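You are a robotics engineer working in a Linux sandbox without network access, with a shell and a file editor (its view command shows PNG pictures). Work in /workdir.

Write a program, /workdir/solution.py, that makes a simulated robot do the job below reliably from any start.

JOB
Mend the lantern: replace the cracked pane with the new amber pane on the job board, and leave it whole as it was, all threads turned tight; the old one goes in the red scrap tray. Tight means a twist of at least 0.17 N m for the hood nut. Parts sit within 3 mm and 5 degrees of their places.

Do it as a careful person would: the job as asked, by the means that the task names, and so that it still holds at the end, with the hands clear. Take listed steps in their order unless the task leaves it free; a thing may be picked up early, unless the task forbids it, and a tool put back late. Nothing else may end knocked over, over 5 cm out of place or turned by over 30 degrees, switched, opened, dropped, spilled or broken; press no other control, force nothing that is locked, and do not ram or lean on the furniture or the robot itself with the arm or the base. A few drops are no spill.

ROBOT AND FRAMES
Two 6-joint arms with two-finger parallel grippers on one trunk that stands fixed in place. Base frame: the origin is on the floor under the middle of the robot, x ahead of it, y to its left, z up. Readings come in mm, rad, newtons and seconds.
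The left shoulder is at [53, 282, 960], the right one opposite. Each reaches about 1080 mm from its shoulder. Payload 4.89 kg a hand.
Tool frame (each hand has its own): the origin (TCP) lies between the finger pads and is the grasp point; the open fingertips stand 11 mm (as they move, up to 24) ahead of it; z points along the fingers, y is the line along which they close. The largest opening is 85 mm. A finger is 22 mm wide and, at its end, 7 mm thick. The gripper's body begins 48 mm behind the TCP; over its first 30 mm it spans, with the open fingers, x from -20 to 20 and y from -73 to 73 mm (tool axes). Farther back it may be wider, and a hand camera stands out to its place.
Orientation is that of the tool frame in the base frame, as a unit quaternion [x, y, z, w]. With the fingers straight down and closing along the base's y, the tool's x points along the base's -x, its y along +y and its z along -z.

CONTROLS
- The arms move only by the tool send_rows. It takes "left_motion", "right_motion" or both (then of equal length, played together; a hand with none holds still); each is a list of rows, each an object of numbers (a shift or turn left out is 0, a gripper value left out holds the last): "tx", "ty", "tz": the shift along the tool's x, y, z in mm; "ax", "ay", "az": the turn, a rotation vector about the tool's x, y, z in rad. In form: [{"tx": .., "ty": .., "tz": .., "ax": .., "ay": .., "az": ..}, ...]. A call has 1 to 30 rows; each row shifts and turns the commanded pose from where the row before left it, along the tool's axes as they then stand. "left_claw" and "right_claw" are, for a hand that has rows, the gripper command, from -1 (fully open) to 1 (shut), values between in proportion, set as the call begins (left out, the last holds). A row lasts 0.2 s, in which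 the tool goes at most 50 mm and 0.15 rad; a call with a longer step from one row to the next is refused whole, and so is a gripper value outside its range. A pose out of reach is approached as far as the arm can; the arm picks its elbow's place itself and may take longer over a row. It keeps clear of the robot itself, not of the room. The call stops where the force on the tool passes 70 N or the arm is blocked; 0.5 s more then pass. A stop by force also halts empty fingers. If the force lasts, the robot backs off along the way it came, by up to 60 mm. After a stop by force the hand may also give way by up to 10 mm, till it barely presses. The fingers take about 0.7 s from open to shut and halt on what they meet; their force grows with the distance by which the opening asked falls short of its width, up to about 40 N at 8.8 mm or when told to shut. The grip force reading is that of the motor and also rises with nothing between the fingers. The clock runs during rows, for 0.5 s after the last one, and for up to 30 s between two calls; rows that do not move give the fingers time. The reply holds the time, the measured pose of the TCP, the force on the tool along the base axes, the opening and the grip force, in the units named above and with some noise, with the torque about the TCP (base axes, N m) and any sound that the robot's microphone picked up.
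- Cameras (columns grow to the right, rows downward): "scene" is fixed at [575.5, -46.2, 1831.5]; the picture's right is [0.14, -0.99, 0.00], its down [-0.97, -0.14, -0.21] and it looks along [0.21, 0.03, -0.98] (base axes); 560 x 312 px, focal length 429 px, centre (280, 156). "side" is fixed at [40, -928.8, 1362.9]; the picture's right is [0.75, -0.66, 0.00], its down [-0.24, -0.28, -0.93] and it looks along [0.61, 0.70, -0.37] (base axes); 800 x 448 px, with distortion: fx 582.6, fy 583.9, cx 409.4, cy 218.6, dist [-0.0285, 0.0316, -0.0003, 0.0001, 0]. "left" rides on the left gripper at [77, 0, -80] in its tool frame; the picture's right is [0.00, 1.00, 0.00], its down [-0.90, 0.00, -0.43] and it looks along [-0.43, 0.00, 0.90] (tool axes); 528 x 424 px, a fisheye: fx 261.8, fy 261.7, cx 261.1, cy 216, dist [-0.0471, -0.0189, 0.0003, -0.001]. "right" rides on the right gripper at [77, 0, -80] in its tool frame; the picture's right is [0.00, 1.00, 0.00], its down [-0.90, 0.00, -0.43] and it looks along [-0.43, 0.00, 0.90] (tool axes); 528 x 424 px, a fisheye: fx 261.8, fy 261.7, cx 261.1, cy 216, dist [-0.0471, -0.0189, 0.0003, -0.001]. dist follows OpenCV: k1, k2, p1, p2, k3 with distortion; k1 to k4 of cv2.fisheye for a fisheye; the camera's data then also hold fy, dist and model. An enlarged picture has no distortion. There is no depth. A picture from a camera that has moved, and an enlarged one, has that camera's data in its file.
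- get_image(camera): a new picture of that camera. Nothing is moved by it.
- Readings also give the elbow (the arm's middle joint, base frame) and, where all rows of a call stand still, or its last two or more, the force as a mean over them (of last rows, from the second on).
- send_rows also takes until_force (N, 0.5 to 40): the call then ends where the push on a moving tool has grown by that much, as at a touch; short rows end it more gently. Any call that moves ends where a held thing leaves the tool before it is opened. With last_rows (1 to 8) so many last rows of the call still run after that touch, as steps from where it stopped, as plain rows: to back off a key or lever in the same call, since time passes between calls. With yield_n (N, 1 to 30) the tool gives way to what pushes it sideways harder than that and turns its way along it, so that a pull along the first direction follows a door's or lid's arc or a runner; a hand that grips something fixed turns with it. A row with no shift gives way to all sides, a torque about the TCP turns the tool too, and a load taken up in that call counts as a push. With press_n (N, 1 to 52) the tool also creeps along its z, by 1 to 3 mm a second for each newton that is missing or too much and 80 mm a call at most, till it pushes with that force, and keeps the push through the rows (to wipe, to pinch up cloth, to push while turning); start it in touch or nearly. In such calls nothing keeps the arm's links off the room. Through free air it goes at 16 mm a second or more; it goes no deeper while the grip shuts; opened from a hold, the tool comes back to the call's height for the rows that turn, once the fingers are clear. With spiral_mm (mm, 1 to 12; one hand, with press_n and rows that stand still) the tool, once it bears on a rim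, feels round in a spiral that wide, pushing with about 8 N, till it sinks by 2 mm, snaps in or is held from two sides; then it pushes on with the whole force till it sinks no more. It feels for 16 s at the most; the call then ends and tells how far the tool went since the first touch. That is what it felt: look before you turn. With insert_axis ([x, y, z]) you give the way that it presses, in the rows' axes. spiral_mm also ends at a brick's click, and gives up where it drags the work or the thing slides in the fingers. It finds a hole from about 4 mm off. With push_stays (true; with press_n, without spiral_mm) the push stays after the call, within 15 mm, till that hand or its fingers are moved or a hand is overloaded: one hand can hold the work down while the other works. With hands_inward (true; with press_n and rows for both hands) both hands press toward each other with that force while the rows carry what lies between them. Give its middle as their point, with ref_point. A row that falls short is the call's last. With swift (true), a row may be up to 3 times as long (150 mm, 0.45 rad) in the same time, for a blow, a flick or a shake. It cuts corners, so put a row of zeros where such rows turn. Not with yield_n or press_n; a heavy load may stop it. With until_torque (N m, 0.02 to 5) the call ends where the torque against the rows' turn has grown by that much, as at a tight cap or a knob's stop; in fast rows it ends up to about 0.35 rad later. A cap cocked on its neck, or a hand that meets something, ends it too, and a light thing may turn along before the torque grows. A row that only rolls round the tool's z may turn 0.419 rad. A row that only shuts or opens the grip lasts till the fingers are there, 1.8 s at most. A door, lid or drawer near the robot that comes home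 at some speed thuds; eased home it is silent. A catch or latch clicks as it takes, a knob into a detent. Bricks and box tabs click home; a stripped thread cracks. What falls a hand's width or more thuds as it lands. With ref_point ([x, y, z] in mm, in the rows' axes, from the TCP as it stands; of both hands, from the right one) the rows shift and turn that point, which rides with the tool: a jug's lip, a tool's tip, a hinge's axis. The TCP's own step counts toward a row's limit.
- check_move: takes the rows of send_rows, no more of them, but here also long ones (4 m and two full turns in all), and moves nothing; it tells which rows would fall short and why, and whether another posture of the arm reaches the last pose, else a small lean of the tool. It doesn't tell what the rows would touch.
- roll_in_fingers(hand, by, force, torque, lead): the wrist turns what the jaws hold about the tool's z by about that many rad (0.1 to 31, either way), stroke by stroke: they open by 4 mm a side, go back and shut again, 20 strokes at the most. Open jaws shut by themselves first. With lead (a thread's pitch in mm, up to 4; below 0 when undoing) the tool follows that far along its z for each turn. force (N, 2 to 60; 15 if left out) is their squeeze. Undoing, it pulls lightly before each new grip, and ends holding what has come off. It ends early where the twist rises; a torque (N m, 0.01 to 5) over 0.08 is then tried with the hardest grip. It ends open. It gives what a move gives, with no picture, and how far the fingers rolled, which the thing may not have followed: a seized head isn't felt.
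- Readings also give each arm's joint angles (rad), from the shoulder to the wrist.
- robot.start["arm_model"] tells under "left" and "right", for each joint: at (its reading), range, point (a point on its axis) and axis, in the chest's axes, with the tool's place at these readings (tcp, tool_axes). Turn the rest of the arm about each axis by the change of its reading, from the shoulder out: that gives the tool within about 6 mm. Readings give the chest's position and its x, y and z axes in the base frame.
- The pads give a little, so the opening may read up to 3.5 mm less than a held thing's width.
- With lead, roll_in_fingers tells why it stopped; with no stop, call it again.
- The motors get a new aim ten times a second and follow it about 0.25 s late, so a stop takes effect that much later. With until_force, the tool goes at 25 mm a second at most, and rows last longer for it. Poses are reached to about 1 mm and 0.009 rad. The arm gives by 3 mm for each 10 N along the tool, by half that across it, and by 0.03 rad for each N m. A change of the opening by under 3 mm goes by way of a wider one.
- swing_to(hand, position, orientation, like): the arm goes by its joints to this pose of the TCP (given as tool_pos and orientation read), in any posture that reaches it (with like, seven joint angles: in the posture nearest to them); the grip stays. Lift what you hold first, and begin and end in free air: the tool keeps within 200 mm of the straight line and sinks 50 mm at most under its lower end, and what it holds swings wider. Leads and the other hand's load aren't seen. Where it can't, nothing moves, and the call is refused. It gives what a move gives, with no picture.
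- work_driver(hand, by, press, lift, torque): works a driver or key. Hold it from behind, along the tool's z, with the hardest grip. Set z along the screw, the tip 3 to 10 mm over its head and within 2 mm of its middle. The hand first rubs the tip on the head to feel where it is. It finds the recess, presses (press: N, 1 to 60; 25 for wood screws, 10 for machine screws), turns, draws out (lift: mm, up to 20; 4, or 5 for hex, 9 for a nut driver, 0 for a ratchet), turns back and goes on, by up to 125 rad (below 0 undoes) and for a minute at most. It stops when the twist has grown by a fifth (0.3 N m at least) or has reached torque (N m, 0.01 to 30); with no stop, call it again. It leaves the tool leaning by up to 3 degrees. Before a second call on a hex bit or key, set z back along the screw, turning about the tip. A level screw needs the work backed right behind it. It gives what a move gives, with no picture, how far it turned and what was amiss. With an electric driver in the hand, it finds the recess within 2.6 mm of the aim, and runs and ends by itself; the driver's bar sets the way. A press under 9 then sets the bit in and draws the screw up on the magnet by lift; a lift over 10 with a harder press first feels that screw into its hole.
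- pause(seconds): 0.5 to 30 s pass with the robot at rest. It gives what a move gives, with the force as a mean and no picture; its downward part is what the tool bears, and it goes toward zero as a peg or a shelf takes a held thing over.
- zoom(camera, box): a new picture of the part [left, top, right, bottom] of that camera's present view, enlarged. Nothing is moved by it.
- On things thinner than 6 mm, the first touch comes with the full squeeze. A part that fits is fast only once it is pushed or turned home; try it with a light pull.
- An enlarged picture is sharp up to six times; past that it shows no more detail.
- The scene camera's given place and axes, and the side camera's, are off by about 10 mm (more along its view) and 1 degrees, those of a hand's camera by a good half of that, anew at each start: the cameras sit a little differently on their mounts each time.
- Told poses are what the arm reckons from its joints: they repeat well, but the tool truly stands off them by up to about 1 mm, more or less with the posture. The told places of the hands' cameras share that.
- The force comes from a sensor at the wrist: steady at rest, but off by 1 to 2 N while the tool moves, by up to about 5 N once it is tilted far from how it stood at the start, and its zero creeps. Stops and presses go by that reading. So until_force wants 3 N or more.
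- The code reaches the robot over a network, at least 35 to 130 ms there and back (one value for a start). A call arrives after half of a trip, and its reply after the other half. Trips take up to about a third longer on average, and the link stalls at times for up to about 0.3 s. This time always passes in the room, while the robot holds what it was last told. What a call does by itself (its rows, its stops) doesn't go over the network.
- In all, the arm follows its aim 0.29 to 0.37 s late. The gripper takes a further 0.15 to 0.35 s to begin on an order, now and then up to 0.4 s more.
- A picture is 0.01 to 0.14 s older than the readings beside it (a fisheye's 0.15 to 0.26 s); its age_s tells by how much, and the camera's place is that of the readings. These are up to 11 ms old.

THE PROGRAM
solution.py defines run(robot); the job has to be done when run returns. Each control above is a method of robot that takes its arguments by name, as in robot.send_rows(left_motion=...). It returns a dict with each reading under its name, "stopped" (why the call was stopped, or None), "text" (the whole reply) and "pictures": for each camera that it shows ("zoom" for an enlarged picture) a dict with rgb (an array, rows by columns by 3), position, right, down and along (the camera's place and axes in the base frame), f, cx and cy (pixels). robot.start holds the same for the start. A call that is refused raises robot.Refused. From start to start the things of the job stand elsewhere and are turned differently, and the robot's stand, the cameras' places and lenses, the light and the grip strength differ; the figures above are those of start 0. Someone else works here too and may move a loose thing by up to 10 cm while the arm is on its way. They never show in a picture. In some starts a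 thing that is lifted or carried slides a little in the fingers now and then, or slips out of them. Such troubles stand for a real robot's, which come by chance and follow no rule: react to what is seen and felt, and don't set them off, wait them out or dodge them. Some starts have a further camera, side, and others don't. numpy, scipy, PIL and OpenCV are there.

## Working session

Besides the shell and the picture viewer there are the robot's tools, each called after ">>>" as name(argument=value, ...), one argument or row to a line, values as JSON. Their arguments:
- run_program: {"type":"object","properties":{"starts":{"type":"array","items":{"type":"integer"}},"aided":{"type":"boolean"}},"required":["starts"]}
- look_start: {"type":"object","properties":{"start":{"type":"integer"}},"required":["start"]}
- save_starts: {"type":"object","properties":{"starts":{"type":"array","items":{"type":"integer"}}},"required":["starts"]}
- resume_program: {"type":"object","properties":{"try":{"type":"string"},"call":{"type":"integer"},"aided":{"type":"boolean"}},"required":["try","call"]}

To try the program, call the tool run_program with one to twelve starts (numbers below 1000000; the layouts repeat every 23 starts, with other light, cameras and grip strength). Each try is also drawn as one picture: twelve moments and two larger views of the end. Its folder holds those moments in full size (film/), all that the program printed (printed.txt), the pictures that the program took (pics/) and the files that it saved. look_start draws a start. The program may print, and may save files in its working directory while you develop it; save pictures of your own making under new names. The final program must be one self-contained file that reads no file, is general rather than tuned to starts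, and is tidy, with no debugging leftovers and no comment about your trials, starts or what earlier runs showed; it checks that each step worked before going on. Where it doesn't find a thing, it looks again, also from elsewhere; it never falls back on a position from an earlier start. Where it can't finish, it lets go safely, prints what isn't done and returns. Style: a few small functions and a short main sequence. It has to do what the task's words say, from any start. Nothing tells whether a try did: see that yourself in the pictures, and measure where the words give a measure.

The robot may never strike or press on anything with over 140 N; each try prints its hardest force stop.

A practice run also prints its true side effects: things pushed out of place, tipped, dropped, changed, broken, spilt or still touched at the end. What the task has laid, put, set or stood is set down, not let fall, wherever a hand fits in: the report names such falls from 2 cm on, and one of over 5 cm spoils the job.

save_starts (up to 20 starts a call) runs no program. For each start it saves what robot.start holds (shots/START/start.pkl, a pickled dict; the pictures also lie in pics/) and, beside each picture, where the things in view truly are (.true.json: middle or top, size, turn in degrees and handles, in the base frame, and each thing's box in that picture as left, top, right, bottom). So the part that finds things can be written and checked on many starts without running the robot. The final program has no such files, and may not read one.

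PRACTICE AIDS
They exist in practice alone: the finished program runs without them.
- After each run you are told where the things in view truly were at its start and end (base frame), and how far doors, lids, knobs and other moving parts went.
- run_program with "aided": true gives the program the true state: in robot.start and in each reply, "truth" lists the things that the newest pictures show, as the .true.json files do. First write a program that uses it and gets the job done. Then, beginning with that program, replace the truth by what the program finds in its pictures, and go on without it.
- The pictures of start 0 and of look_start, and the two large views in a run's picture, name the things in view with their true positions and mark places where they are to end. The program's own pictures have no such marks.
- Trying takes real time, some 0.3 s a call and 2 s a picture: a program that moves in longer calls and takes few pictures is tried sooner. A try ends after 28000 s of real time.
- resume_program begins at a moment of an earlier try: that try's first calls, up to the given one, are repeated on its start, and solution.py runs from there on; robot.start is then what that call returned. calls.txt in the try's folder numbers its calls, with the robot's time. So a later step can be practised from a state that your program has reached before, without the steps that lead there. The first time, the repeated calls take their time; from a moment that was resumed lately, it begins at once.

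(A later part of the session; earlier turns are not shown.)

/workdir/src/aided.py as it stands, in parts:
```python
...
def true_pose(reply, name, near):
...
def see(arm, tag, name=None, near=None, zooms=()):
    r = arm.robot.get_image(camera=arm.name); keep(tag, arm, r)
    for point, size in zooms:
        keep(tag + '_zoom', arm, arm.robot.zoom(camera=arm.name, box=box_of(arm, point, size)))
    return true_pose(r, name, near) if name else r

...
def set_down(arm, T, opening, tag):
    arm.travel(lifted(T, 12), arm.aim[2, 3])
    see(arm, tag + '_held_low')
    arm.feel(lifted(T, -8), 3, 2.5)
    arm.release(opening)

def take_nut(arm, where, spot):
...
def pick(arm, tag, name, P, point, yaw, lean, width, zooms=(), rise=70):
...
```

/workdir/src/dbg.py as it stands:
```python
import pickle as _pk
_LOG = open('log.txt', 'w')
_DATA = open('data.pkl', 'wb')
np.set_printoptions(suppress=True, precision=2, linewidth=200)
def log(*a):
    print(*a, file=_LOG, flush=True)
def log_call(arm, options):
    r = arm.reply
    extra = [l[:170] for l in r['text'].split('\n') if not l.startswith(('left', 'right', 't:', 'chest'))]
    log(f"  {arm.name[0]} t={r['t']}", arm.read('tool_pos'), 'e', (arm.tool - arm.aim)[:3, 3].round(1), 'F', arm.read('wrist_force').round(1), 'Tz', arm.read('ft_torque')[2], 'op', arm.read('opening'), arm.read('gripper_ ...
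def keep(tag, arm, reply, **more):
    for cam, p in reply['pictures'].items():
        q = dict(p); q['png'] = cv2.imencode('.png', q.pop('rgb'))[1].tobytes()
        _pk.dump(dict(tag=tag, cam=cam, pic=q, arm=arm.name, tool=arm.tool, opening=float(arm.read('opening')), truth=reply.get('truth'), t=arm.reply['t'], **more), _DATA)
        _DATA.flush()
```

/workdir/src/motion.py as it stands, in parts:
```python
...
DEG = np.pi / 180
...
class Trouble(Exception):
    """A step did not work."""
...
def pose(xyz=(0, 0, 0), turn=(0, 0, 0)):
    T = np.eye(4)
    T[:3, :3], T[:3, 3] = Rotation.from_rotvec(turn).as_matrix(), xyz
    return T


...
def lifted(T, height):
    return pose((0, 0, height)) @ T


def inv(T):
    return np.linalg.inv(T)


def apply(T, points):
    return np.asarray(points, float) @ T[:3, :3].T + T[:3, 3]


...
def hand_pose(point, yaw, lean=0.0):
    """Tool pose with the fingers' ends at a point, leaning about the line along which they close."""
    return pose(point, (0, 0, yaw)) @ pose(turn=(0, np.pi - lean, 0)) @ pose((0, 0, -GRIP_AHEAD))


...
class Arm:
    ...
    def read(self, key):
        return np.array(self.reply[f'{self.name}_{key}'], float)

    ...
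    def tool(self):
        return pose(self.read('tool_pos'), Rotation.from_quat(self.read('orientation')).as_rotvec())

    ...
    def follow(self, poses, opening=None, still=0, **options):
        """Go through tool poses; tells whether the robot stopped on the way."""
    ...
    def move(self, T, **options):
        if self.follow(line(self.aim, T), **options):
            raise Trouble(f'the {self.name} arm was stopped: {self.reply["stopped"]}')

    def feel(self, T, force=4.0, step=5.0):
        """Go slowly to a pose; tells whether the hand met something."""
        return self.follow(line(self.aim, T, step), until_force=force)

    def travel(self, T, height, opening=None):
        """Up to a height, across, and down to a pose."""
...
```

```bash
cd /workdir; cat src/aided.py; nproc; free -g
```

```text
def box_of(arm, point, size):
    c = apply(inv(arm.tool), point) - [77, 0, -80]
    v = np.array([[0, 1, 0], [-0.9026, 0, -0.4305], [-0.4305, 0, 0.9026]]) @ c
    th = np.arctan2(np.hypot(*v[:2]), v[2]); r = 261.8 * th * (1 - 0.0471 * th**2 - 0.0189 * th**4)
    u = np.clip(np.array([261.1, 216]) + r * v[:2] / np.hypot(*v[:2]), size / 2, [528 - size / 2, 424 - size / 2])
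    return [int(x) for x in (*(u - size / 2), *(u + size / 2))]

def true_pose(reply, name, near):
    T = [t for t in reply['truth'] if t['name'] == name]
    if not T: return None
    mid = lambda t: np.array(t.get('centre', t.get('top')))
    t = min(T, key=lambda t: np.linalg.norm(mid(t) - near))
    z = t['foot_top_z'][0] if 'centre' in t else mid(t)[2] - 4
    log('   truth', name, mid(t), t['yaw'], t.get('tilt'))
    return pose((*mid(t)[:2], z), (0, 0, (t['yaw'] + 90) * DEG))

def see(arm, tag, name=None, near=None, zooms=()):
    r = arm.robot.get_image(camera=arm.name); keep(tag, arm, r)
    for point, size in zooms:
        keep(tag + '_zoom', arm, arm.robot.zoom(camera=arm.name, box=box_of(arm, point, size)))
    return true_pose(r, name, near) if name else r

def frame_pose(reply, near):
    """from the side panes and the back pane"""
    P = [t for t in reply['truth'] if t['name'] == 'amber pane' and abs(t['centre'][2] - 828) < 2]
    out = []
    for t in P:
        yaw = ((t['yaw'] + 45) % 90 - 45) * DEG
        c = np.array(t['centre'])[:2]
        cands = [c - apply(spin(yaw), o)[:2] for o in ([(0, 50, 0), (0, -50, 0)] if abs(t['yaw']) < 45 else [(50, 0, 0), (-50, 0, 0)])]
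        out.append([*min(cands, key=lambda q: np.linalg.norm(q - near[:2, 3])), yaw])
    if not out: return near
    x, y, yaw = np.mean(out, 0)
    log('   frame', x, y, yaw / DEG)
    return pose((x, y, 755), (0, 0, yaw))

def rest(arm):
    arm.travel(hand_pose((540, 340 * arm.side, 1060), 0), 1020)

def nut_plan(arm, centre):
    for lean, half in ((0, 150), (12, 65), (16, 60), (22, 50), (28, 40)):
        yaw = arm.heading(centre) - arm.side * (0.15 if lean else 0)
        ends = [hand_pose(centre + (0, 0, 22), yaw + s * half * DEG, lean * DEG) for s in (-1, 1)]
        if min(map(arm.spare_reach, ends + [hand_pose(centre + (0, 0, 70), yaw, lean * DEG)])) > 10:
            return yaw, lean * DEG, half * DEG
    raise Trouble('nut out of reach')

def set_down(arm, T, opening, tag):
    arm.travel(lifted(T, 12), arm.aim[2, 3])
    see(arm, tag + '_held_low')
    arm.feel(lifted(T, -8), 3, 2.5)
    arm.release(opening)

def take_nut(arm, where, spot):
    yaw, lean, half = nut_plan(arm, where)
    arm.travel(hand_pose(where + (0, 0, 70), yaw, lean), 990, 38)
    N = see(arm, 'nut_on', 'hood nut', where + (0, 0, 7), [(where + (0, 0, 14), 90)])
    c = N[:3, 3] + (0, 0, 7.8 + 11 * np.sin(lean))
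    arm.move(hand_pose(c + (0, 0, 25), yaw, lean))
    arm.feel(hand_pose(c, yaw, lean))
    step = 0.28 if lean else 0.41
    back = half
    for k in range(int(8 * np.pi / half)):
        arm.follow([arm.aim] + arc(arm.aim, c, -back, 0, step), 34, swift=True)
        arm.follow([arm.aim] + arc(arm.aim, c, 2 * half, half / np.pi, step), 0, still=1, swift=True)
        z, low = arm.tool[2, 3], arm.aim
        arm.move(lifted(low, 2.5), still=2)
        if arm.tool[2, 3] - z > 1.3: break
        back = 2 * half
        arm.move(low) if False else arm.follow([low])
    arm.holding = 25
    arm.feel(lifted(arm.aim, 10), 4)
    arm.follow(arc(arm.aim, c, -half, 10, step), swift=True)
    arm.move(lifted(arm.aim, 35), still=2)
    see(arm, 'nut_held', 'hood nut', apply(arm.tool, (0, 0, 18)), [(apply(arm.tool, (0, 0, 15)), 100)])
    set_down(arm, hand_pose(spot + (0, 0, 7.8 + 11 * np.sin(lean)), yaw, lean), 40, 'nut')

def pick(arm, tag, name, P, point, yaw, lean, width, zooms=(), rise=70):
    for attempt in range(3):
        arm.travel(hand_pose(apply(P, point) + (0, 0, rise), yaw_of(P) + yaw, lean), 990, 70)
        Q = see(arm, tag, name, apply(P, point) * (1, 1, 1), [(apply(P, z), s) for z, s in zooms])
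        if name == 'hood nut': Q = pose(Q[:3, 3])
        far = np.linalg.norm((Q - P)[:3, 3]) > 10
        P = Q
        if far: log('MOVED', tag); continue
        G = hand_pose(apply(P, point), yaw_of(P) + yaw, lean)
        arm.move(lifted(G, 30), opening=width + 20)
        if arm.feel(G): log('BUMP', tag)
        if arm.grip(width): return inv(arm.tool) @ P
        log('MISSED', tag); arm.release(70)
    raise Trouble('no grip on ' + tag)

def fit_on(arm, tag, name, held, F, local, clear, depth, zooms=()):
    """carry the held part over its place on the frame and lower it"""
    goal = lambda: F @ local @ inv(held)
    arm.travel(lifted(goal(), clear), goal()[2, 3] + clear)
    r = see(arm, tag + '_over', zooms=[(apply(F, z), s) for z, s in zooms])
    F = frame_pose(r, F)
    P = true_pose(r, name, apply(arm.tool @ held, (0, 0, 20)))
    log('   in-hand shift', (P - arm.tool @ held)[:3, 3])
    if name != 'hood nut' or True:
        held = inv(arm.tool) @ pose((P - arm.tool @ held)[:3, 3] * (np.abs((P - arm.tool @ held)[:3, 3]) > 1)) @ arm.tool @ held
    for dx, dy in ((0, 0), (1, 0), (-1, 0), (0, 1), (0, -1), (1, 1), (-1, -1), (1, -1), (-1, 1)):
        G = pose((dx, dy, 0)) @ goal()
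        arm.move(lifted(G, depth + 4), still=2)
        if (dx, dy) == (0, 0): see(arm, tag + '_near', zooms=[(apply(F, z), s) for z, s in zooms[:1]])
        arm.feel(lifted(G, depth - 8), 4, 2)
        if not arm.reply['stopped']: arm.feel(lifted(G, -5), 5)
        gap = arm.tool[2, 3] - G[2, 3]
        log('   gap', tag, gap)
        if gap < 2.5: return F
        arm.move(lifted(arm.aim, depth + 4 - gap))
    raise Trouble(tag + ' does not go home')

def lay_pane(arm, held, tray):
    """foot at one end of the tray, then lower the top edge on a finger"""
    along = apply(spin(yaw_of(tray)), (0, arm.side, 0))
    tip = 25 * DEG
    P = tray @ spin(-arm.side * np.pi / 2 * -1) @ pose((-68, 0, 4)) @ pose(turn=(0, tip, 0)) 
    return P

def run(robot):
    left, right = Arm(robot, 'left'), Arm(robot, 'right')
    try:
        job(robot, left, right)
    except Trouble as e:
        print('TROUBLE', e, left.reply['t'], right.reply['t'])
        keep('end', left, robot.get_image(camera='scene'))

def job(robot, left, right):
    rest(right)
    left.travel(hand_pose((720, 60, 1090), 0), 1000, 85)
    r = see(left, 'overview')
    H = true_pose(r, 'lantern hood', np.array([825, 0, 920]))
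    F = lifted(H, -142)
    for arm in (left, right):
        s = arm.side
        if arm is right:
            arm.travel(hand_pose((720, -160, 1090), 0), 1000, 85); see(arm, 'overview')
        for point, yaw, lean in (((-85, 30 * s, 250), 0, 0), ((-85, 30 * s, 250), 80, 0), ((-85, 30 * s, 250), -80, 0), ((-110, 0, 160), 0, 30), ((0, 120 * s, 190), -70 * s, 25)):
            arm.travel(hand_pose(apply(F, point), yaw * DEG, lean * DEG), 990 if lean == 25 else 0)
            r = see(arm, 'calib')
        F = lifted(true_pose(r, 'lantern hood', np.array([825, 0, 920])), -142)
        rest(arm)
    y = F[1, 3]
    tray, spare = pose((845, y - 290, 755)), pose((865, y + 200, 755))
    studs = [np.array([-50., 50, 146]), np.array([50., -50, 146])]
    arms = [max((left, right), key=lambda a: a.spare_reach(hand_pose(apply(F, s), 0)) - 5 * a.side) for s in studs]
    spots = [np.array([690, y + 10, 755.]), np.array([690, y - 80, 755.])]
    for k in (1, 0):
        log('== nut', k); take_nut(arms[k], apply(F, studs[k]), spots[k])
        if arms[k] is right: rest(right)
    log('== hood')
    hood_lean = left.least_lean(0, apply(F, (0, 0, 215)))
    hood_at, keeper_at = pose((710, y + 150, 755)), pose((710, y + 310, 755))
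    held = pick(left, 'hood_on', 'lantern hood', lifted(F, 142), (0, 0, 43), 0, max(hood_lean, 10 * DEG), 24, rise=45)
    left.feel(lifted(left.aim, 14), 8); left.move(lifted(left.aim, 14), still=2)
    see(left, 'hood_held', 'lantern hood', F[:3, 3])
    set_down(left, hood_at @ inv(held), 45, 'hood')
    log('== keeper')
    held = pick(left, 'keeper_on', 'brass keeper', lifted(F, 132), (0, 50, 7.5), 0, 0, 20, rise=55)
    left.feel(lifted(left.aim, 24), 8); left.move(lifted(left.aim, 12), still=2)
    see(left, 'keeper_held', 'brass keeper', F[:3, 3])
    set_down(left, keeper_at @ inv(held), 40, 'keeper')
    rest(left)
    log('== cracked')
    slot = pose((-50, 0, 16))
    lean = right.least_lean(90 * DEG, apply(F @ slot, (0, 0, 260)))
    held = pick(right, 'cracked_on', 'cracked pane', F @ slot, (0, 0, 104), 90 * DEG, lean, 4, [((0, 50, 130), 70), ((0, -50, 130), 70)])
    right.feel(lifted(right.aim, 30), 8); right.move(lifted(right.aim, 120), still=2)
    see(right, 'cracked_held', 'cracked pane', F[:3, 3])
    tip = 25 * DEG
    lying = lambda: tray @ spin(-90 * DEG) @ pose((-70, 0, 5)) @ pose(turn=(0, tip, 0))
    right.travel(lifted(lying(), 60) @ inv(held), right.aim[2, 3] - 20)
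    tray = see(right, 'tray', 'red scrap tray', tray[:3, 3])
    right.move(lifted(lying(), 10) @ inv(held))
    right.feel(lifted(lying(), -10) @ inv(held), 3, 2.5)
    right.release(50)
    out = lying()[:3, :3] @ pose(turn=(0, -tip, 0))[:3, :3] @ (1, 0, 0)
    end = lambda a: 115 * (out * np.sin(a) + np.array([0, 0, np.cos(a)]))
    start = right.aim
    right.follow([pose(end(a) - end(tip) - 22 * out * np.cos(tip) * (a - tip) / (55 * DEG) + np.array([0, 0, 22 * np.sin(tip)]) * (a - tip) / (55 * DEG)) @ start for a in np.linspace(tip, 80 * DEG, 20)[1:]], until_force=5)
    see(right, 'laid', 'cracked pane', tray[:3, 3])
    right.feel(pose(out * 12) @ right.aim, 4, 3)
    see(right, 'laid', 'cracked pane', tray[:3, 3])
    right.move(lifted(right.aim, 80), still=2)
    see(right, 'laid', 'cracked pane', tray[:3, 3])
    rest(right)
    log('== new pane')
    lean = left.least_lean(-90 * DEG, apply(F @ slot, (0, 0, 260)), apply(spare, (0, 0, 275)))
    held = pick(left, 'spare', 'amber pane', spare, (0, 0, 104), -90 * DEG, lean, 4, [((0, 0, 80), 200)])
    left.feel(lifted(left.aim, 22), 8)
    F = fit_on(left, 'pane', 'amber pane', held, F, slot, 150, 116, [((-50, 45, 160), 120), ((50, -50, 145), 60)])
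    left.release(30)
    log('== keeper back')
    left.travel(hand_pose(apply(F, (-30, 30, 220)), 0), 990, 85); see(left, 'frame_bare', zooms=[(apply(F, s), 60) for s in studs])
    held = pick(left, 'keeper_parked', 'brass keeper', keeper_at, (0, 50, 7.5), 0, 0, 20)
    F = fit_on(left, 'keeper', 'brass keeper', held, F, pose((0, 0, 132)), 40, 19)
    left.release(40)
    log('== hood back')
    left.travel(hand_pose(apply(F, (-10, 0, 220)), 0, max(hood_lean, 10 * DEG)), 990, 85); see(left, 'frame_keeper', zooms=[(apply(F, s), 60) for s in studs])
    held = pick(left, 'hood_parked', 'lantern hood', hood_at, (0, 0, 43), 0, max(hood_lean, 10 * DEG), 24, rise=45)
    F = fit_on(left, 'hood', 'lantern hood', held, F, pose((0, 0, 142)), 28, 9)
    left.release(45)
    for k in (0, 1):
        log('== nut back', k)
        arm = arms[k]
        if arm is right: rest(left)
        yaw, lean, half = nut_plan(arm, apply(F, studs[k]))
        step = 0.28 if lean else 0.41
        held = pick(arm, 'nut_parked', 'hood nut', pose(spots[k]), (0, 0, 7.8 + 11 * np.sin(lean)), yaw, lean, 25, [((0, 0, 14), 90)])
        arm.travel(pose(apply(F, studs[k]) + (0, 0, 45)) @ inv(held), 990)
        r = see(arm, 'nut_over', zooms=[(apply(F, studs[k]), 60), (apply(arm.tool, (0, 0, 15)), 100)])
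        F = frame_pose(r, F)
        N = true_pose(r, 'hood nut', apply(arm.tool, (0, 0, 18)))
        log('   in-hand shift', (N - arm.tool @ held)[:3, 3])
        c = apply(F, studs[k])
        arm.move(pose(c + (0, 0, 14)) @ inv(held))
        arm.follow(arc(arm.aim, c, half, -4, step), swift=True, still=2)
        arm.feel(lifted(arm.aim, -12), 3, 1.5)
        log('   touch gap', (arm.tool @ held)[2, 3] - c[2])
        arm.move(lifted(arm.aim, -1))
        arm.follow(arc(arm.aim, c, -2 * half, -half / np.pi, step), swift=True, still=2)
        z, low = arm.tool[2, 3], arm.aim
        arm.move(lifted(low, 3.5), still=2)
        log('   pull rise', arm.tool[2, 3] - z)
        if arm.tool[2, 3] - z > 1.3: raise Trouble('thread did not catch')
        arm.move(lifted(low, 1))
        arm.holding = None
        for n in range(int(7 * np.pi / half)):
            arm.follow([arm.aim] + arc(arm.aim, c, 2 * half, 0, step), 34, swift=True)
            if arm.follow([arm.aim] + arc(arm.aim, c, -2 * half, -half / np.pi, 0.28), 0, swift=True, until_torque=0.12): break
        arm.release(34)
        arm.move(hand_pose(apply(arm.aim, (0, 0, 18)), yaw + 0.3, lean), still=2)
        zero = arm.read('ft_torque')[2]
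        arm.grip(25)
        T = []
        for n in range(14):
            arm.follow(arc(arm.aim, c, -0.04))
            T.append(arm.read('ft_torque')[2] - zero)
            if T[-1] > 0.28: break
        print('twist', k, np.round(T, 2), 'grip', arm.read('gripper_force'))
        arm.release(34)
        arm.move(lifted(arm.aim, 60), still=2)
        see(arm, 'done', 'hood nut', c)
    rest(left); rest(right)
2
               total        used        free      shared  buff/cache   available
Mem:               3           0           3           0           0           3
Swap:              0           0           0
```

```bash
cd /workdir; ls runs/015_start2 runs/015_start2/film; cut -c1-260 runs/015_start2/log.txt | sed -n '/== cracked/,$p'
```

```text
runs/015_start2:
calls.txt
data.pkl
film
film.png
log.txt
pics
printed.txt
solution.py

runs/015_start2/film:
00_0s.png
01_26s.png
02_46s.png
03_74s.png
04_98s.png
05_126s.png
06_152s.png
07_191s.png
08_242s.png
09_301s.png
10_355s.png
11_399s.png
== cracked
  r t=300.9 [774.3   1.3 961.6] e [-0.7  1.3 -1.4] F [-0.1  0.5  0.2] Tz -0.02 op 70.7 0.1 {'t_claw': -0.65} 
   truth cracked pane [775.   0. 828.] -90.0 0
  r t=302.7 [774.2   0.6 922.3] e [-0.8  0.6 -0.7] F [ 0.5 -0.4  0. ] Tz -0.01 op 24.4 0.1 {'t_claw': 0.44} 
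  r t=304.6 [774.2   0.4 891.9] e [-0.8  0.4 -1.1] F [ 0.1 -0.3 -0.3] Tz -0.02 op 24.4 0.1 {'_force': 4.0} 
  r t=306.1 [774.2   0.4 892. ] e [-0.8  0.4 -1. ] F [ 0.3 -0.3 -0.2] Tz -0.02 op 3.9 37.4 {'t_claw': 1.0} 
  r t=308.2 [774.5   0.3 921.9] e [-0.5  0.3 -1.1] F [ 0.  -0.1 -1.1] Tz -0.01 op 3.9 37.2 {'_force': 8} 
  r t=309.9 [ 774.1    0.9 1041.9] e [-1.   0.9 -1.1] F [ 0.1 -0.3 -1.9] Tz 0.0 op 3.9 37.1  
   truth cracked pane [774.   1. 978.] -90.0 0
  r t=314.6 [ 846.2 -269.8  930.2] e [0.8 0.6 0.2] F [ 0.8 -1.  -1.6] Tz 0.05 op 3.9 36.9  
   truth red scrap tray [ 845. -290.  759.] -90.0 None
  r t=315.8 [ 846.1 -269.5  880.6] e [0.7 0.9 0.7] F [ 0.9 -2.1 -1.3] Tz 0.07 op 3.9 37.6  
  r t=317.6 [ 846.3 -269.6  869.9] e [0.9 0.8 9.9] F [ 0.4 -0.9  0.4] Tz 0.01 op 3.9 37.2 {'_force': 3} ["stopped in row 6 (right hand): the force on the tool changed by as much as was asked; the commanded pose now lies on the row's line, as far along as the t
  r t=319.1 [ 846.3 -269.7  869.9] e [ 0.  -0.1  0. ] F [ 0.5 -1.4  0.2] Tz 0.04 op 49.7 0.0 {'t_claw': -0.18} 
  r t=323.6 [ 845.8 -314.6  795. ] e [-0.5 -0.3  0.1] F [ 0.7 -1.1 -0.1] Tz 0.05 op 49.7 0.1 {'_force': 5} 
   truth cracked pane [ 844. -266.  761.] 178.0 90
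  r t=325.4 [ 845.8 -326.6  794.9] e [-0.5 -0.3 -0. ] F [ 0.8 -0.4 -0.7] Tz 0.06 op 49.7 0.0 {'_force': 4} 
   truth cracked pane [ 844. -266.  761.] 178.0 90
  r t=326.9 [ 846.2 -326.8  875.3] e [-0.1 -0.5  0.3] F [ 0.7 -1.3 -0.4] Tz 0.06 op 49.7 0.1  
   truth cracked pane [ 844. -266.  761.] 178.0 90
  r t=330.9 [ 539.4 -340.1 1077. ] e [-0.6 -0.1 -1. ] F [ 0.2 -0.1 -0.2] Tz -0.01 op 49.7 0.0  
== new pane
  l t=335.8 [864.4 198.8 946.2] e [-0.6 -1.2 -0.8] F [ 0.4 -0.3  0.4] Tz -0.01 op 70.5 0.0 {'t_claw': -0.65} 
   truth amber pane [865. 200. 812.] -90.0 0
  l t=337.4 [864.8 199.6 906. ] e [-0.2 -0.4 -1. ] F [-0.2 -0.3 -0.1] Tz 0.0 op 23.7 0.0 {'t_claw': 0.44} 
  l t=339.5 [864.7 199.6 875.3] e [-0.3 -0.4 -1.7] F [-0.1  0.   0. ] Tz 0.02 op 23.7 0.1 {'_force': 4.0} 
  l t=341.0 [864.8 199.6 876.6] e [-0.2 -0.4 -0.4] F [ 0.6 -0.4  0.1] Tz 0.0 op 3.9 37.2 {'t_claw': 1.0} 
  l t=342.6 [864.7 199.5 898.2] e [-0.3 -0.5 -0.8] F [ 0.2 -0.1 -1.6] Tz -0.01 op 3.9 37.4 {'_force': 8} 
  l t=346.1 [ 773.8   -1.6 1040.8] e [-1.  -1.2 -1.8] F [ 0.4 -0.1 -1.6] Tz 0.0 op 3.9 37.0  
   frame 825.0 0.0 0.0
   truth amber pane [773.  -1. 977.] -90.0 0
   in-hand shift [-1.17  0.03 -0.2 ]
  l t=347.6 [ 775.5   -1.2 1010.5] e [-0.5 -0.8 -2.1] F [ 0.5  0.1 -1. ] Tz -0.01 op 3.9 37.4  
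  l t=349.6 [775.6  -1.3 998.8] e [-0.4 -0.9 -1.8] F [ 0.   0.1 -0.9] Tz 0.0 op 3.9 37.1 {'_force': 4} 
  l t=355.0 [775.3  -1.1 892.6] e [-0.7 -0.7  5. ] F [-0.1 -0.3  0.6] Tz 0.0 op 3.9 37.2 {'_force': 5} ["stopped in row 23 (left hand): the force on the tool changed by as much as was asked; the commanded pose now lies on the row's line, as far along as the to
   gap pane 0.0016558032699549585
  l t=356.4 [775.3  -1.1 892.5] e [ 0.   0.  -0.1] F [ 0.3 -0.1  0.2] Tz 0.0 op 29.9 0.1 {'t_claw': 0.29} 
== keeper back
  l t=361.1 [795.4  29.5 993.3] e [ 0.4 -0.5  0.3] F [ 0.4 -0.7 -0.4] Tz -0.01 op 85.3 0.0 {'t_claw': -1.0} 
  l t=365.8 [709.9 360.  851.4] e [-0.1 -0.   0.9] F [ 0.3 -0.3 -0.3] Tz 0.01 op 70.5 0.1 {'t_claw': -0.65} 
   truth brass keeper [709. 310. 760.] -90.0 0
  l t=367.4 [709.1 360.5 811.8] e [0.1 0.5 1.3] F [ 0.3 -0.4 -0.4] Tz -0.01 op 40.3 0.1 {'t_claw': 0.06} 
  l t=369.5 [709.  360.5 781.4] e [-0.   0.5  0.9] F [ 0.2 -0.3 -0.1] Tz 0.01 op 40.3 0.0 {'_force': 4.0} 
  l t=371.0 [709.  360.5 781.4] e [-0.   0.5  0.9] F [ 0.3 -0.8 -0.1] Tz -0.01 op 20.0 40.8 {'t_claw': 1.0} 
  l t=375.1 [825.1  50.3 953.9] e [ 0.1 -0.2  0.5] F [-0.2 -0.3 -1.6] Tz 0.0 op 20.0 41.0  
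   frame 825.0 -0.25 0.0
   truth brass keeper [825.   1. 932.] -90.0 0
   in-hand shift [-0.15  1.09 -0.3 ]
  l t=376.4 [825.1  48.7 936.8] e [ 0.1 -0.4  0.4] F [ 0.1 -0.2 -1.7] Tz 0.0 op 20.0 41.3  
  l t=378.4 [825.2  49.2 929.9] e [0.2 0.  5.5] F [ 0.2 -0.6 -2.5] Tz 0.0 op 20.0 40.7 {'_force': 4} ["stopped in row 7 (left hand): the force on the tool changed by as much as was asked; the commanded pose now lies on the row's line, as far along as the tool 
   gap keeper 16.495622116031655
  l t=379.2 [825.2  49.3 937. ] e [-0.   0.1  0.6] F [ 0.1 -0.4 -2.4] Tz -0.01 op 20.0 41.2  
  l t=380.5 [825.9  49.1 937.3] e [-0.1 -0.1  0.9] F [ 0.  -0.5 -2. ] Tz 0.0 op 20.0 41.2  
  l t=382.6 [825.6  49.3 925.2] e [-0.4  0.2  0.8] F [-2.6  0.2 -1. ] Tz -0.02 op 20.0 40.8 {'_force': 4} 
  l t=384.2 [825.6  49.  913.3] e [-0.4 -0.2  4.9] F [0.  0.1 0.8] Tz 0.0 op 20.0 40.9 {'_force': 5} ["stopped in row 4 (left hand): the force on the tool changed by as much as was asked; the commanded pose now lies on the row's line, as far along as the tool 
   gap keeper -0.10437788396836822
  l t=385.5 [825.6  49.1 913.3] e [0.  0.1 0. ] F [-0.1 -0.2 -0.4] Tz -0.01 op 40.3 0.0 {'t_claw': 0.06} 
== hood back
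  l t=388.0 [812.2  -0.2 992.5] e [ 0.4  0.  -0.2] F [ 0.5 -0.5 -0.5] Tz 0.01 op 84.8 0.0 {'t_claw': -1.0} 
  l t=391.9 [707.1 150.6 860.7] e [ 0.2  0.6 -0. ] F [ 0.8 -0.4 -0.5] Tz 0.0 op 69.9 0.1 {'t_claw': -0.65} 
   truth lantern hood [711. 149. 781.] -90.0 0
  l t=393.5 [708.9 149.6 846.1] e [1.  0.6 0.3] F [ 0.5  0.  -0.1] Tz 0.0 op 43.9 0.0 {'t_claw': -0.04} 
  l t=395.5 [709.  149.6 815.7] e [ 1.1  0.6 -0. ] F [ 0.2 -0.2 -0.2] Tz 0.03 op 43.9 0.0 {'_force': 4.0} 
  l t=397.4 [708.3 150.  816. ] e [0.4 1.  0.3] F [ 0.5 -1.   0.1] Tz 0.06 op 23.7 41.0 {'t_claw': 1.0} 
  l t=399.3 [711.6 144.6 987.7] e [-110.7  143.9    1.7] F [ 0.  -0.2  0.1] Tz -0.01 op 0.0 32.9  ['stopped in row 7 (left hand): the held thing left the tool; the commanded pose is now the measured one']
```

```bash
cd /workdir; python3 - <<'E'
s=open('src/aided.py').read()
s=s.replace('''def fit_on(''','''def again(arm, name, P, act):
    for attempt in range(4):
        try:
            return act(P)
        except Dropped:
            log('DROPPED', name); print('dropped', name, arm.reply['t'])
            at = arm.tool[:3, 3]
            arm.travel(hand_pose((at[0] - 40, at[1], 1040), 0), 1000, 85)
            r = see(arm, 'dropped')
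            if name == 'hood nut': at = P[:3, 3]
            if name == 'amber pane':
                c = [t for t in r['truth'] if t['name'] == name]
                log('   panes', [(t['centre'], t['yaw'], t.get('tilt')) for t in c])
                at = P[:3, 3]
            P = true_pose(r, name, at)
            if P is None: raise Trouble('lost ' + name)
    raise Trouble('keeps dropping')

def fit_on(''')
s=s.replace('''    held = pick(left, 'hood_on', 'lantern hood', lifted(F, 142), (0, 0, 43), 0, max(hood_lean, 10 * DEG), 24, rise=45)
    left.feel(lifted(left.aim, 14), 8); left.move(lifted(left.aim, 14), still=2)
    see(left, 'hood_held', 'lantern hood', F[:3, 3])
    set_down(left, hood_at @ inv(held), 45, 'hood')
''','''    def act(P):
        held = pick(left, 'hood_on', 'lantern hood', P, (0, 0, 43), 0, max(hood_lean, 10 * DEG), 24, rise=45)
        left.feel(lifted(left.aim, 14), 8); left.move(lifted(left.aim, 14), still=2)
        see(left, 'hood_held', 'lantern hood', F[:3, 3])
        set_down(left, hood_at @ inv(held), 45, 'hood')
    again(left, 'lantern hood', lifted(F, 142), act)
''')
s=s.replace('''    held = pick(left, 'keeper_on', 'brass keeper', lifted(F, 132), (0, 50, 7.5), 0, 0, 20, rise=55)
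    left.feel(lifted(left.aim, 24), 8); left.move(lifted(left.aim, 12), still=2)
    see(left, 'keeper_held', 'brass keeper', F[:3, 3])
    set_down(left, keeper_at @ inv(held), 40, 'keeper')
''','''    def act(P):
        held = pick(left, 'keeper_on', 'brass keeper', P, (0, 50, 7.5), 0, 0, 20, rise=55)
        left.feel(lifted(left.aim, 24), 8); left.move(lifted(left.aim, 12), still=2)
        see(left, 'keeper_held', 'brass keeper', F[:3, 3])
        set_down(left, keeper_at @ inv(held), 40, 'keeper')
    again(left, 'brass keeper', lifted(F, 132), act)
''')
s=s.replace('''    held = pick(right, 'cracked_on', 'cracked pane', F @ slot, (0, 0, 104), 90 * DEG, lean, 4, [((0, 50, 130), 70), ((0, -50, 130), 70)])
    right.feel(lifted(right.aim, 30), 8); right.move(lifted(right.aim, 120), still=2)
    see(right, 'cracked_held', 'cracked pane', F[:3, 3])
''','''    def act(P):
        held = pick(right, 'cracked_on', 'cracked pane', P, (0, 0, 104), 90 * DEG, lean, 4, [((0, 50, 130), 70), ((0, -50, 130), 70)])
        right.feel(lifted(right.aim, 30), 8); right.move(lifted(right.aim, 120), still=2)
        see(right, 'cracked_held', 'cracked pane', F[:3, 3])
        return held
    held = again(right, 'cracked pane', F @ slot, act)
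''')
s=s.replace('''    right.follow([pose(end(a) - end(tip) - 22 * out * np.cos(tip) * (a - tip) / (55 * DEG) + np.array([0, 0, 22 * np.sin(tip)]) * (a - tip) / (55 * DEG)) @ start for a in np.linspace(tip, 80 * DEG, 20)[1:]], until_force=5)
    see(right, 'laid', 'cracked pane', tray[:3, 3])
''','''    path = [pose(end(a) - end(tip) - 22 * out * np.cos(tip) * (a - tip) / (55 * DEG) + np.array([0, 0, 22 * np.sin(tip)]) * (a - tip) / (55 * DEG)) @ start for a in np.linspace(tip, 80 * DEG, 21)[1:]]
    see(right, 'laid', 'cracked pane', tray[:3, 3])
    for k in range(0, 20, 5):
        right.follow(path[k:k + 5], until_force=5)
        see(right, 'laid', 'cracked pane', tray[:3, 3])
''')
s=s.replace('''    held = pick(left, 'spare', 'amber pane', spare, (0, 0, 104), -90 * DEG, lean, 4, [((0, 0, 80), 200)])
    left.feel(lifted(left.aim, 22), 8)
    F = fit_on(left, 'pane', 'amber pane', held, F, slot, 150, 116, [((-50, 45, 160), 120), ((50, -50, 145), 60)])
''','''    def act(P):
        held = pick(left, 'spare', 'amber pane', P, (0, 0, 104), -90 * DEG, lean, 4, [((0, 0, 80), 200)])
        left.feel(lifted(left.aim, 22), 8)
        return fit_on(left, 'pane', 'amber pane', held, F, slot, 150, 116, [((-50, 45, 160), 120), ((50, -50, 145), 60)])
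    F = again(left, 'amber pane', spare, act)
''')
s=s.replace('''    held = pick(left, 'keeper_parked', 'brass keeper', keeper_at, (0, 50, 7.5), 0, 0, 20)
    F = fit_on(left, 'keeper', 'brass keeper', held, F, pose((0, 0, 132)), 40, 19)
''','''    F = again(left, 'brass keeper', keeper_at, lambda P: fit_on(left, 'keeper', 'brass keeper', pick(left, 'keeper_parked', 'brass keeper', P, (0, 50, 7.5), 0, 0, 20), F, pose((0, 0, 132)), 40, 19))
''')
s=s.replace('''    held = pick(left, 'hood_parked', 'lantern hood', hood_at, (0, 0, 43), 0, max(hood_lean, 10 * DEG), 24, rise=45)
    F = fit_on(left, 'hood', 'lantern hood', held, F, pose((0, 0, 142)), 28, 9)
''','''    F = again(left, 'lantern hood', hood_at, lambda P: fit_on(left, 'hood', 'lantern hood', pick(left, 'hood_parked', 'lantern hood', P, (0, 0, 43), 0, max(hood_lean, 10 * DEG), 24, rise=45), F, pose((0, 0, 142)), 28, 9))
''')
s=s.replace('''        held = pick(arm, 'nut_parked', 'hood nut', pose(spots[k]), (0, 0, 7.8 + 11 * np.sin(lean)), yaw, lean, 25, [((0, 0, 14), 90)])
        arm.travel(pose(apply(F, studs[k]) + (0, 0, 45)) @ inv(held), 990)
''','''        def act(P):
            held = pick(arm, 'nut_parked', 'hood nut', pose(P[:3, 3]), (0, 0, 7.8 + 11 * np.sin(lean)), yaw, lean, 25, [((0, 0, 14), 90)])
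            arm.travel(pose(apply(F, studs[k]) + (0, 0, 45)) @ inv(held), 990)
            return held
        held = again(arm, 'hood nut', pose(spots[k]), act)
''')
s=s.replace('''        log('== nut', k); take_nut(arms[k], apply(F, studs[k]), spots[k])
''','''        log('== nut', k)
        try: take_nut(arms[k], apply(F, studs[k]), spots[k])
        except Dropped:
            log('DROPPED nut'); print('dropped nut')
            a = arms[k]; at = a.tool[:3, 3]; a.travel(hand_pose((at[0] - 40, at[1], 1040), 0), 1000, 85)
            N = see(a, 'dropped', 'hood nut', at)
            if N[2, 3] > 890: take_nut(a, N[:3, 3], spots[k])
            else: spots[k] = N[:3, 3]
''')
s=s.replace('''        if far: log('MOVED', tag); continue''','''        if far: log('MOVED', tag); print('moved', tag); continue''')
open('src/aided.py','w').write(s)
E
cat src/motion.py src/dbg.py src/aided.py > solution.py; python3 -c "import ast;ast.parse(open('solution.py').read())"
```

```text
(no output)
```

>>> run_program(
  starts=[3,7,17,4],
  aided=true,
)

```text
start 3: the program ran to its end; ended at 634 s after 340 calls; force stops 0; side effects: none; picture: runs/016_start3/film.png
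truly, at the start (base frame, mm): amber pane middle [865.0, 250.0, 812.0], turned -90.0 degrees; amber pane middle [825.0, 0.0, 828.0], turned 0.0 degrees; amber pane middle [825.0, 100.0, 828.0], turned 0.0 degrees; brass keeper middle [825.0, 50.0, 892.0], turned -90.0 degrees; lantern hood middle [825.0, 50.0, 923.0], turned -90.0 degrees; hood nut middle [775.0, 100.0, 908.0], turned -90.0 degrees; hood nut middle [875.0, 0.0, 908.0], turned -90.0 degrees; cracked pane middle [775.0, 50.0, 828.0], turned -90.0 degrees; red scrap tray top [845.0, -240.0, 759.0], turned -90.0 degrees
truly, at the end (base frame, mm): amber pane middle [774.0, 43.0, 828.0], turned -89.0 degrees; amber pane middle [826.0, -6.0, 828.0], turned 1.0 degrees; brass keeper middle [824.0, 45.0, 892.0], turned -89.0 degrees; lantern hood middle [824.0, 45.0, 923.0], turned -89.0 degrees; hood nut middle [773.0, 93.0, 908.0], turned -120.0 degrees; hood nut middle [875.0, -4.0, 908.0], turned -105.0 degrees; cracked pane middle [847.0, -218.0, 761.0], turned -177.0 degrees; red scrap tray top [844.0, -238.0, 759.0], turned -90.0 degrees; scrap tray middle [844.0, -238.0, 770.0], turned -90.0 degrees
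dropped brass keeper 372.4
twist 0 [0.16 0.16 0.16 0.2  0.22 0.26 0.26 0.26 0.27 0.32] grip 36.9
twist 1 [0.07 0.13 0.17 0.22 0.24 0.24 0.2  0.3 ] grip 36.8

start 7: the program ran to its end; ended at 620 s after 339 calls; force stops 0; side effects: none; picture: runs/016_start7/film.png
truly, at the start (base frame, mm): amber pane middle [865.0, 150.0, 812.0], turned -90.0 degrees; amber pane middle [825.0, -100.0, 828.0], turned 0.0 degrees; amber pane middle [825.0, 0.0, 828.0], turned 0.0 degrees; brass keeper middle [825.0, -50.0, 892.0], turned -90.0 degrees; lantern hood middle [825.0, -50.0, 923.0], turned -90.0 degrees; hood nut middle [775.0, 0.0, 908.0], turned -90.0 degrees; hood nut middle [875.0, -100.0, 908.0], turned -90.0 degrees; cracked pane middle [775.0, -50.0, 828.0], turned -90.0 degrees; red scrap tray top [845.0, -340.0, 759.0], turned -90.0 degrees
truly, at the end (base frame, mm): amber pane middle [775.0, -53.0, 828.0], turned -90.0 degrees; amber pane middle [826.0, -103.0, 828.0], turned 0.0 degrees; amber pane middle [826.0, -3.0, 828.0], turned 0.0 degrees; brass keeper middle [825.0, -53.0, 892.0], turned -90.0 degrees; lantern hood middle [825.0, -53.0, 923.0], turned -90.0 degrees; hood nut middle [776.0, -3.0, 908.0], turned -58.0 degrees; hood nut middle [875.0, -104.0, 908.0], turned 3.0 degrees; cracked pane middle [845.0, -315.0, 761.0], turned -180.0 degrees; red scrap tray top [845.0, -340.0, 759.0], turned -90.0 degrees; scrap tray middle [845.0, -340.0, 770.0], turned -90.0 degrees
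twist 0 [0.15 0.12 0.01 0.12 0.19 0.22 0.23 0.21 0.25 0.29] grip 36.2
twist 1 [0.13 0.14 0.2  0.15 0.18 0.22 0.24 0.26 0.27 0.26 0.33] grip 36.8

start 17: the program ran to its end; ended at 505 s after 292 calls; force stops 0; side effects: lantern nut1 is still touched; picture: runs/016_start17/film.png
truly, at the start (base frame, mm): amber pane middle [865.0, 300.0, 812.0], turned -90.0 degrees; amber pane middle [825.0, 50.0, 828.0], turned 0.0 degrees; amber pane middle [825.0, 150.0, 828.0], turned 0.0 degrees; brass keeper middle [825.0, 100.0, 892.0], turned -90.0 degrees; lantern hood middle [825.0, 100.0, 923.0], turned -90.0 degrees; hood nut middle [775.0, 150.0, 908.0], turned -90.0 degrees; hood nut middle [875.0, 50.0, 908.0], turned -90.0 degrees; cracked pane middle [775.0, 100.0, 828.0], turned -90.0 degrees; red scrap tray top [845.0, -190.0, 759.0], turned -90.0 degrees
truly, at the end (base frame, mm): amber pane middle [774.0, 101.0, 828.0], turned -90.0 degrees; amber pane middle [824.0, 51.0, 828.0], turned 0.0 degrees; brass keeper middle [823.0, 101.0, 892.0], turned -90.0 degrees; lantern hood middle [824.0, 101.0, 923.0], turned -90.0 degrees; hood nut middle [774.0, 151.0, 908.0], turned -60.0 degrees; hood nut middle [874.0, 51.0, 910.0], turned -14.0 degrees; cracked pane middle [844.0, -167.0, 761.0], turned 180.0 degrees; red scrap tray top [845.0, -189.0, 759.0], turned -90.0 degrees; lantern frame middle [823.0, 101.0, 830.0], turned -90.0 degrees; job board middle [795.0, 100.0, 755.0], turned -90.0 degrees; lantern leaflet middle [1125.0, -68.0, 873.0], turned -86.0 degrees; scrap tray middle [845.0, -189.0, 770.0], turned -90.0 degrees
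twist 0 [0.13 0.08 0.1  0.16 0.15 0.16 0.21 0.22 0.25 0.25 0.36] grip 33.8
dropped hood nut 479.9
TROUBLE thread did not catch 505.2 319.7

start 4: the program ran to its end; ended at 619 s after 320 calls; force stops 0; side effects: none; picture: runs/016_start4/film.png
truly, at the start (base frame, mm): amber pane middle [865.0, 200.0, 812.0], turned -90.0 degrees; amber pane middle [825.0, -50.0, 828.0], turned 0.0 degrees; amber pane middle [825.0, 50.0, 828.0], turned 0.0 degrees; brass keeper middle [825.0, 0.0, 892.0], turned -90.0 degrees; lantern hood middle [825.0, 0.0, 923.0], turned -90.0 degrees; hood nut middle [775.0, 50.0, 908.0], turned -90.0 degrees; hood nut middle [875.0, -50.0, 908.0], turned -90.0 degrees; cracked pane middle [775.0, 0.0, 828.0], turned -90.0 degrees; red scrap tray top [845.0, -290.0, 759.0], turned -90.0 degrees
truly, at the end (base frame, mm): amber pane middle [773.0, -9.0, 828.0], turned -87.0 degrees; amber pane middle [826.0, -56.0, 828.0], turned 3.0 degrees; brass keeper middle [823.0, -5.0, 892.0], turned -87.0 degrees; lantern hood middle [822.0, -6.0, 923.0], turned -87.0 degrees; hood nut middle [770.0, 41.0, 908.0], turned -60.0 degrees; hood nut middle [875.0, -53.0, 908.0], turned -9.0 degrees; cracked pane middle [844.0, -267.0, 761.0], turned 179.0 degrees; red scrap tray top [845.0, -289.0, 759.0], turned -90.0 degrees; scrap tray middle [845.0, -289.0, 770.0], turned -90.0 degrees
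twist 0 [0.08 0.15 0.17 0.17 0.21 0.26 0.23 0.24 0.29] grip 37.9
twist 1 [0.24 0.28 0.27 0.33] grip 38.1
```

```bash
cd /workdir; for s in 3 7 17 4; do echo "#### $s"; grep -n -E "DROPPED|MOVED|MISSED|BUMP|gap|in-hand|pull rise|truth cracked|left the tool" runs/016_start$s/log.txt | cut -c1-170; done
```

```text
#### 3
137:   truth cracked pane [775.  49. 828.] -90.0 0
143:   truth cracked pane [776.  50. 978.] -90.0 0
149:   truth cracked pane [ 844. -204.  805.] 179.0 38
151:   truth cracked pane [ 847. -218.  761.] -177.0 90
153:   truth cracked pane [ 847. -218.  761.] -177.0 90
155:   truth cracked pane [ 847. -218.  761.] -177.0 90
157:   truth cracked pane [ 847. -218.  761.] -177.0 90
159:   truth cracked pane [ 847. -218.  761.] -177.0 90
161:   truth cracked pane [ 847. -218.  761.] -177.0 90
173:   in-hand shift [ 0.3 -0.3  0.4]
177:   gap pane 0.10000000000002274
186:  l t=372.4 [739.7 333.7 950.6] e [-85.6 234.4  -0.7] F [-0.8  1.2  0.7] Tz -0.02 op 0.0 27.1  ['heard: thud', 'stopped in row 9 (left hand): the held thing left the 
187:DROPPED brass keeper
198:   in-hand shift [ 0.9   2.55 -0.5 ]
201:   gap keeper 18.994903480299854
205:   gap keeper 18.594903480299877
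210:   gap keeper -0.005096519700146018
222:   in-hand shift [ 0.3  0.2 -0.5]
226:   gap hood -0.1999999999999318
237:   in-hand shift [0.45 0.69 0.  ]
241:   touch gap 4.303073504657505
245:   pull rise 0.10000000000002274
283:   in-hand shift [ 0.41  0.62 -0.08]
287:   touch gap 5.641197892625087
291:   pull rise 0.0
#### 7
138:   truth cracked pane [775. -51. 828.] -90.0 0
144:   truth cracked pane [774. -52. 979.] -89.0 0
150:   truth cracked pane [ 846. -301.  806.] -179.0 37
152:   truth cracked pane [ 846. -308.  798.] -179.0 49
154:   truth cracked pane [ 845. -315.  761.] -180.0 90
156:   truth cracked pane [ 845. -315.  761.] -180.0 90
158:   truth cracked pane [ 845. -315.  761.] -180.0 90
160:   truth cracked pane [ 845. -315.  761.] -180.0 90
162:   truth cracked pane [ 845. -315.  761.] -180.0 90
174:   in-hand shift [ 0.98 -0.23 -0.11]
177:   gap pane 116.0999999999998
181:   gap pane 115.89999999999975
186:   gap pane -2.2737367544323206e-13
198:   in-hand shift [0.2  0.95 0.  ]
201:   gap keeper 18.999999999999886
205:   gap keeper 18.499999999999886
210:   gap keeper -0.20000000000015916
222:   in-hand shift [ 0.6  1.9 -0.7]
226:   gap hood 0.5
238:   in-hand shift [-1.28  1.16 -0.28]
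242:   touch gap 3.606645384032845
246:   pull rise 0.0
282:   in-hand shift [ 0.  -0.9  0.2]
286:   touch gap 3.9985392448656967
290:   pull rise 0.0
#### 17
136:   truth cracked pane [775. 100. 828.] -90.0 0
142:   truth cracked pane [774. 100. 978.] -90.0 0
148:   truth cracked pane [ 843. -151.  806.] -180.0 36
150:   truth cracked pane [ 843. -158.  798.] -180.0 49
152:   truth cracked pane [ 844. -167.  761.] 180.0 90
154:   truth cracked pane [ 844. -167.  761.] 180.0 90
156:   truth cracked pane [ 844. -167.  761.] 180.0 90
158:   truth cracked pane [ 844. -167.  761.] 180.0 90
160:   truth cracked pane [ 844. -167.  761.] 180.0 90
172:   in-hand shift [-0.81 -0.07 -5.4 ]
176:   gap pane 0.4975645909837567
188:   in-hand shift [-0.15  0.5  -0.7 ]
192:   gap keeper 0.09999999999990905
204:   in-hand shift [-0.64  0.55 -0.21]
208:   gap hood -0.10000000000002274
219:   in-hand shift [-0.7  -0.76  2.  ]
223:   touch gap 2.2109622387309855
227:   pull rise 0.09999999999990905
260:  l t=479.9 [686.8  22.  991.4] e [-185.6  -29.6   17.2] F [-0.5  0.   0.6] Tz -0.02 op 0.0 20.8  ['stopped in row 8 (left hand): the held thing left the tool; the co
261:DROPPED hood nut
272:   in-hand shift [-0.4 -0.   0.7]
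276:   touch gap 0.08217728922306833
280:   pull rise 1.7999999999999545
#### 4
137:   truth cracked pane [775.   0. 828.] -90.0 0
143:   truth cracked pane [775.   0. 979.] -90.0 0
149:   truth cracked pane [ 845. -254.  807.] -180.0 36
151:   truth cracked pane [ 845. -258.  797.] -180.0 51
153:   truth cracked pane [ 844. -268.  761.] 179.0 90
155:   truth cracked pane [ 844. -268.  761.] 179.0 90
157:   truth cracked pane [ 844. -268.  761.] 179.0 90
159:   truth cracked pane [ 844. -268.  761.] 179.0 90
161:   truth cracked pane [ 844. -268.  761.] 179.0 90
173:   in-hand shift [-0.8 -0.1  0.4]
176:   gap pane 115.90000000000009
181:   gap pane -0.1999999999999318
193:   in-hand shift [-0.3   0.55 -0.5 ]
197:   gap keeper -0.10000000000002274
209:   in-hand shift [-0.5  0.1  0.5]
213:   gap hood 0.10000000000002274
224:   in-hand shift [ 0.16 -0.76 -0.2 ]
228:   touch gap 3.8031286783020732
232:   pull rise 0.10000000000002274
267:   in-hand shift [ 0.29 -1.19 -0.2 ]
271:   touch gap 5.01946673358384
275:   pull rise 0.0
```

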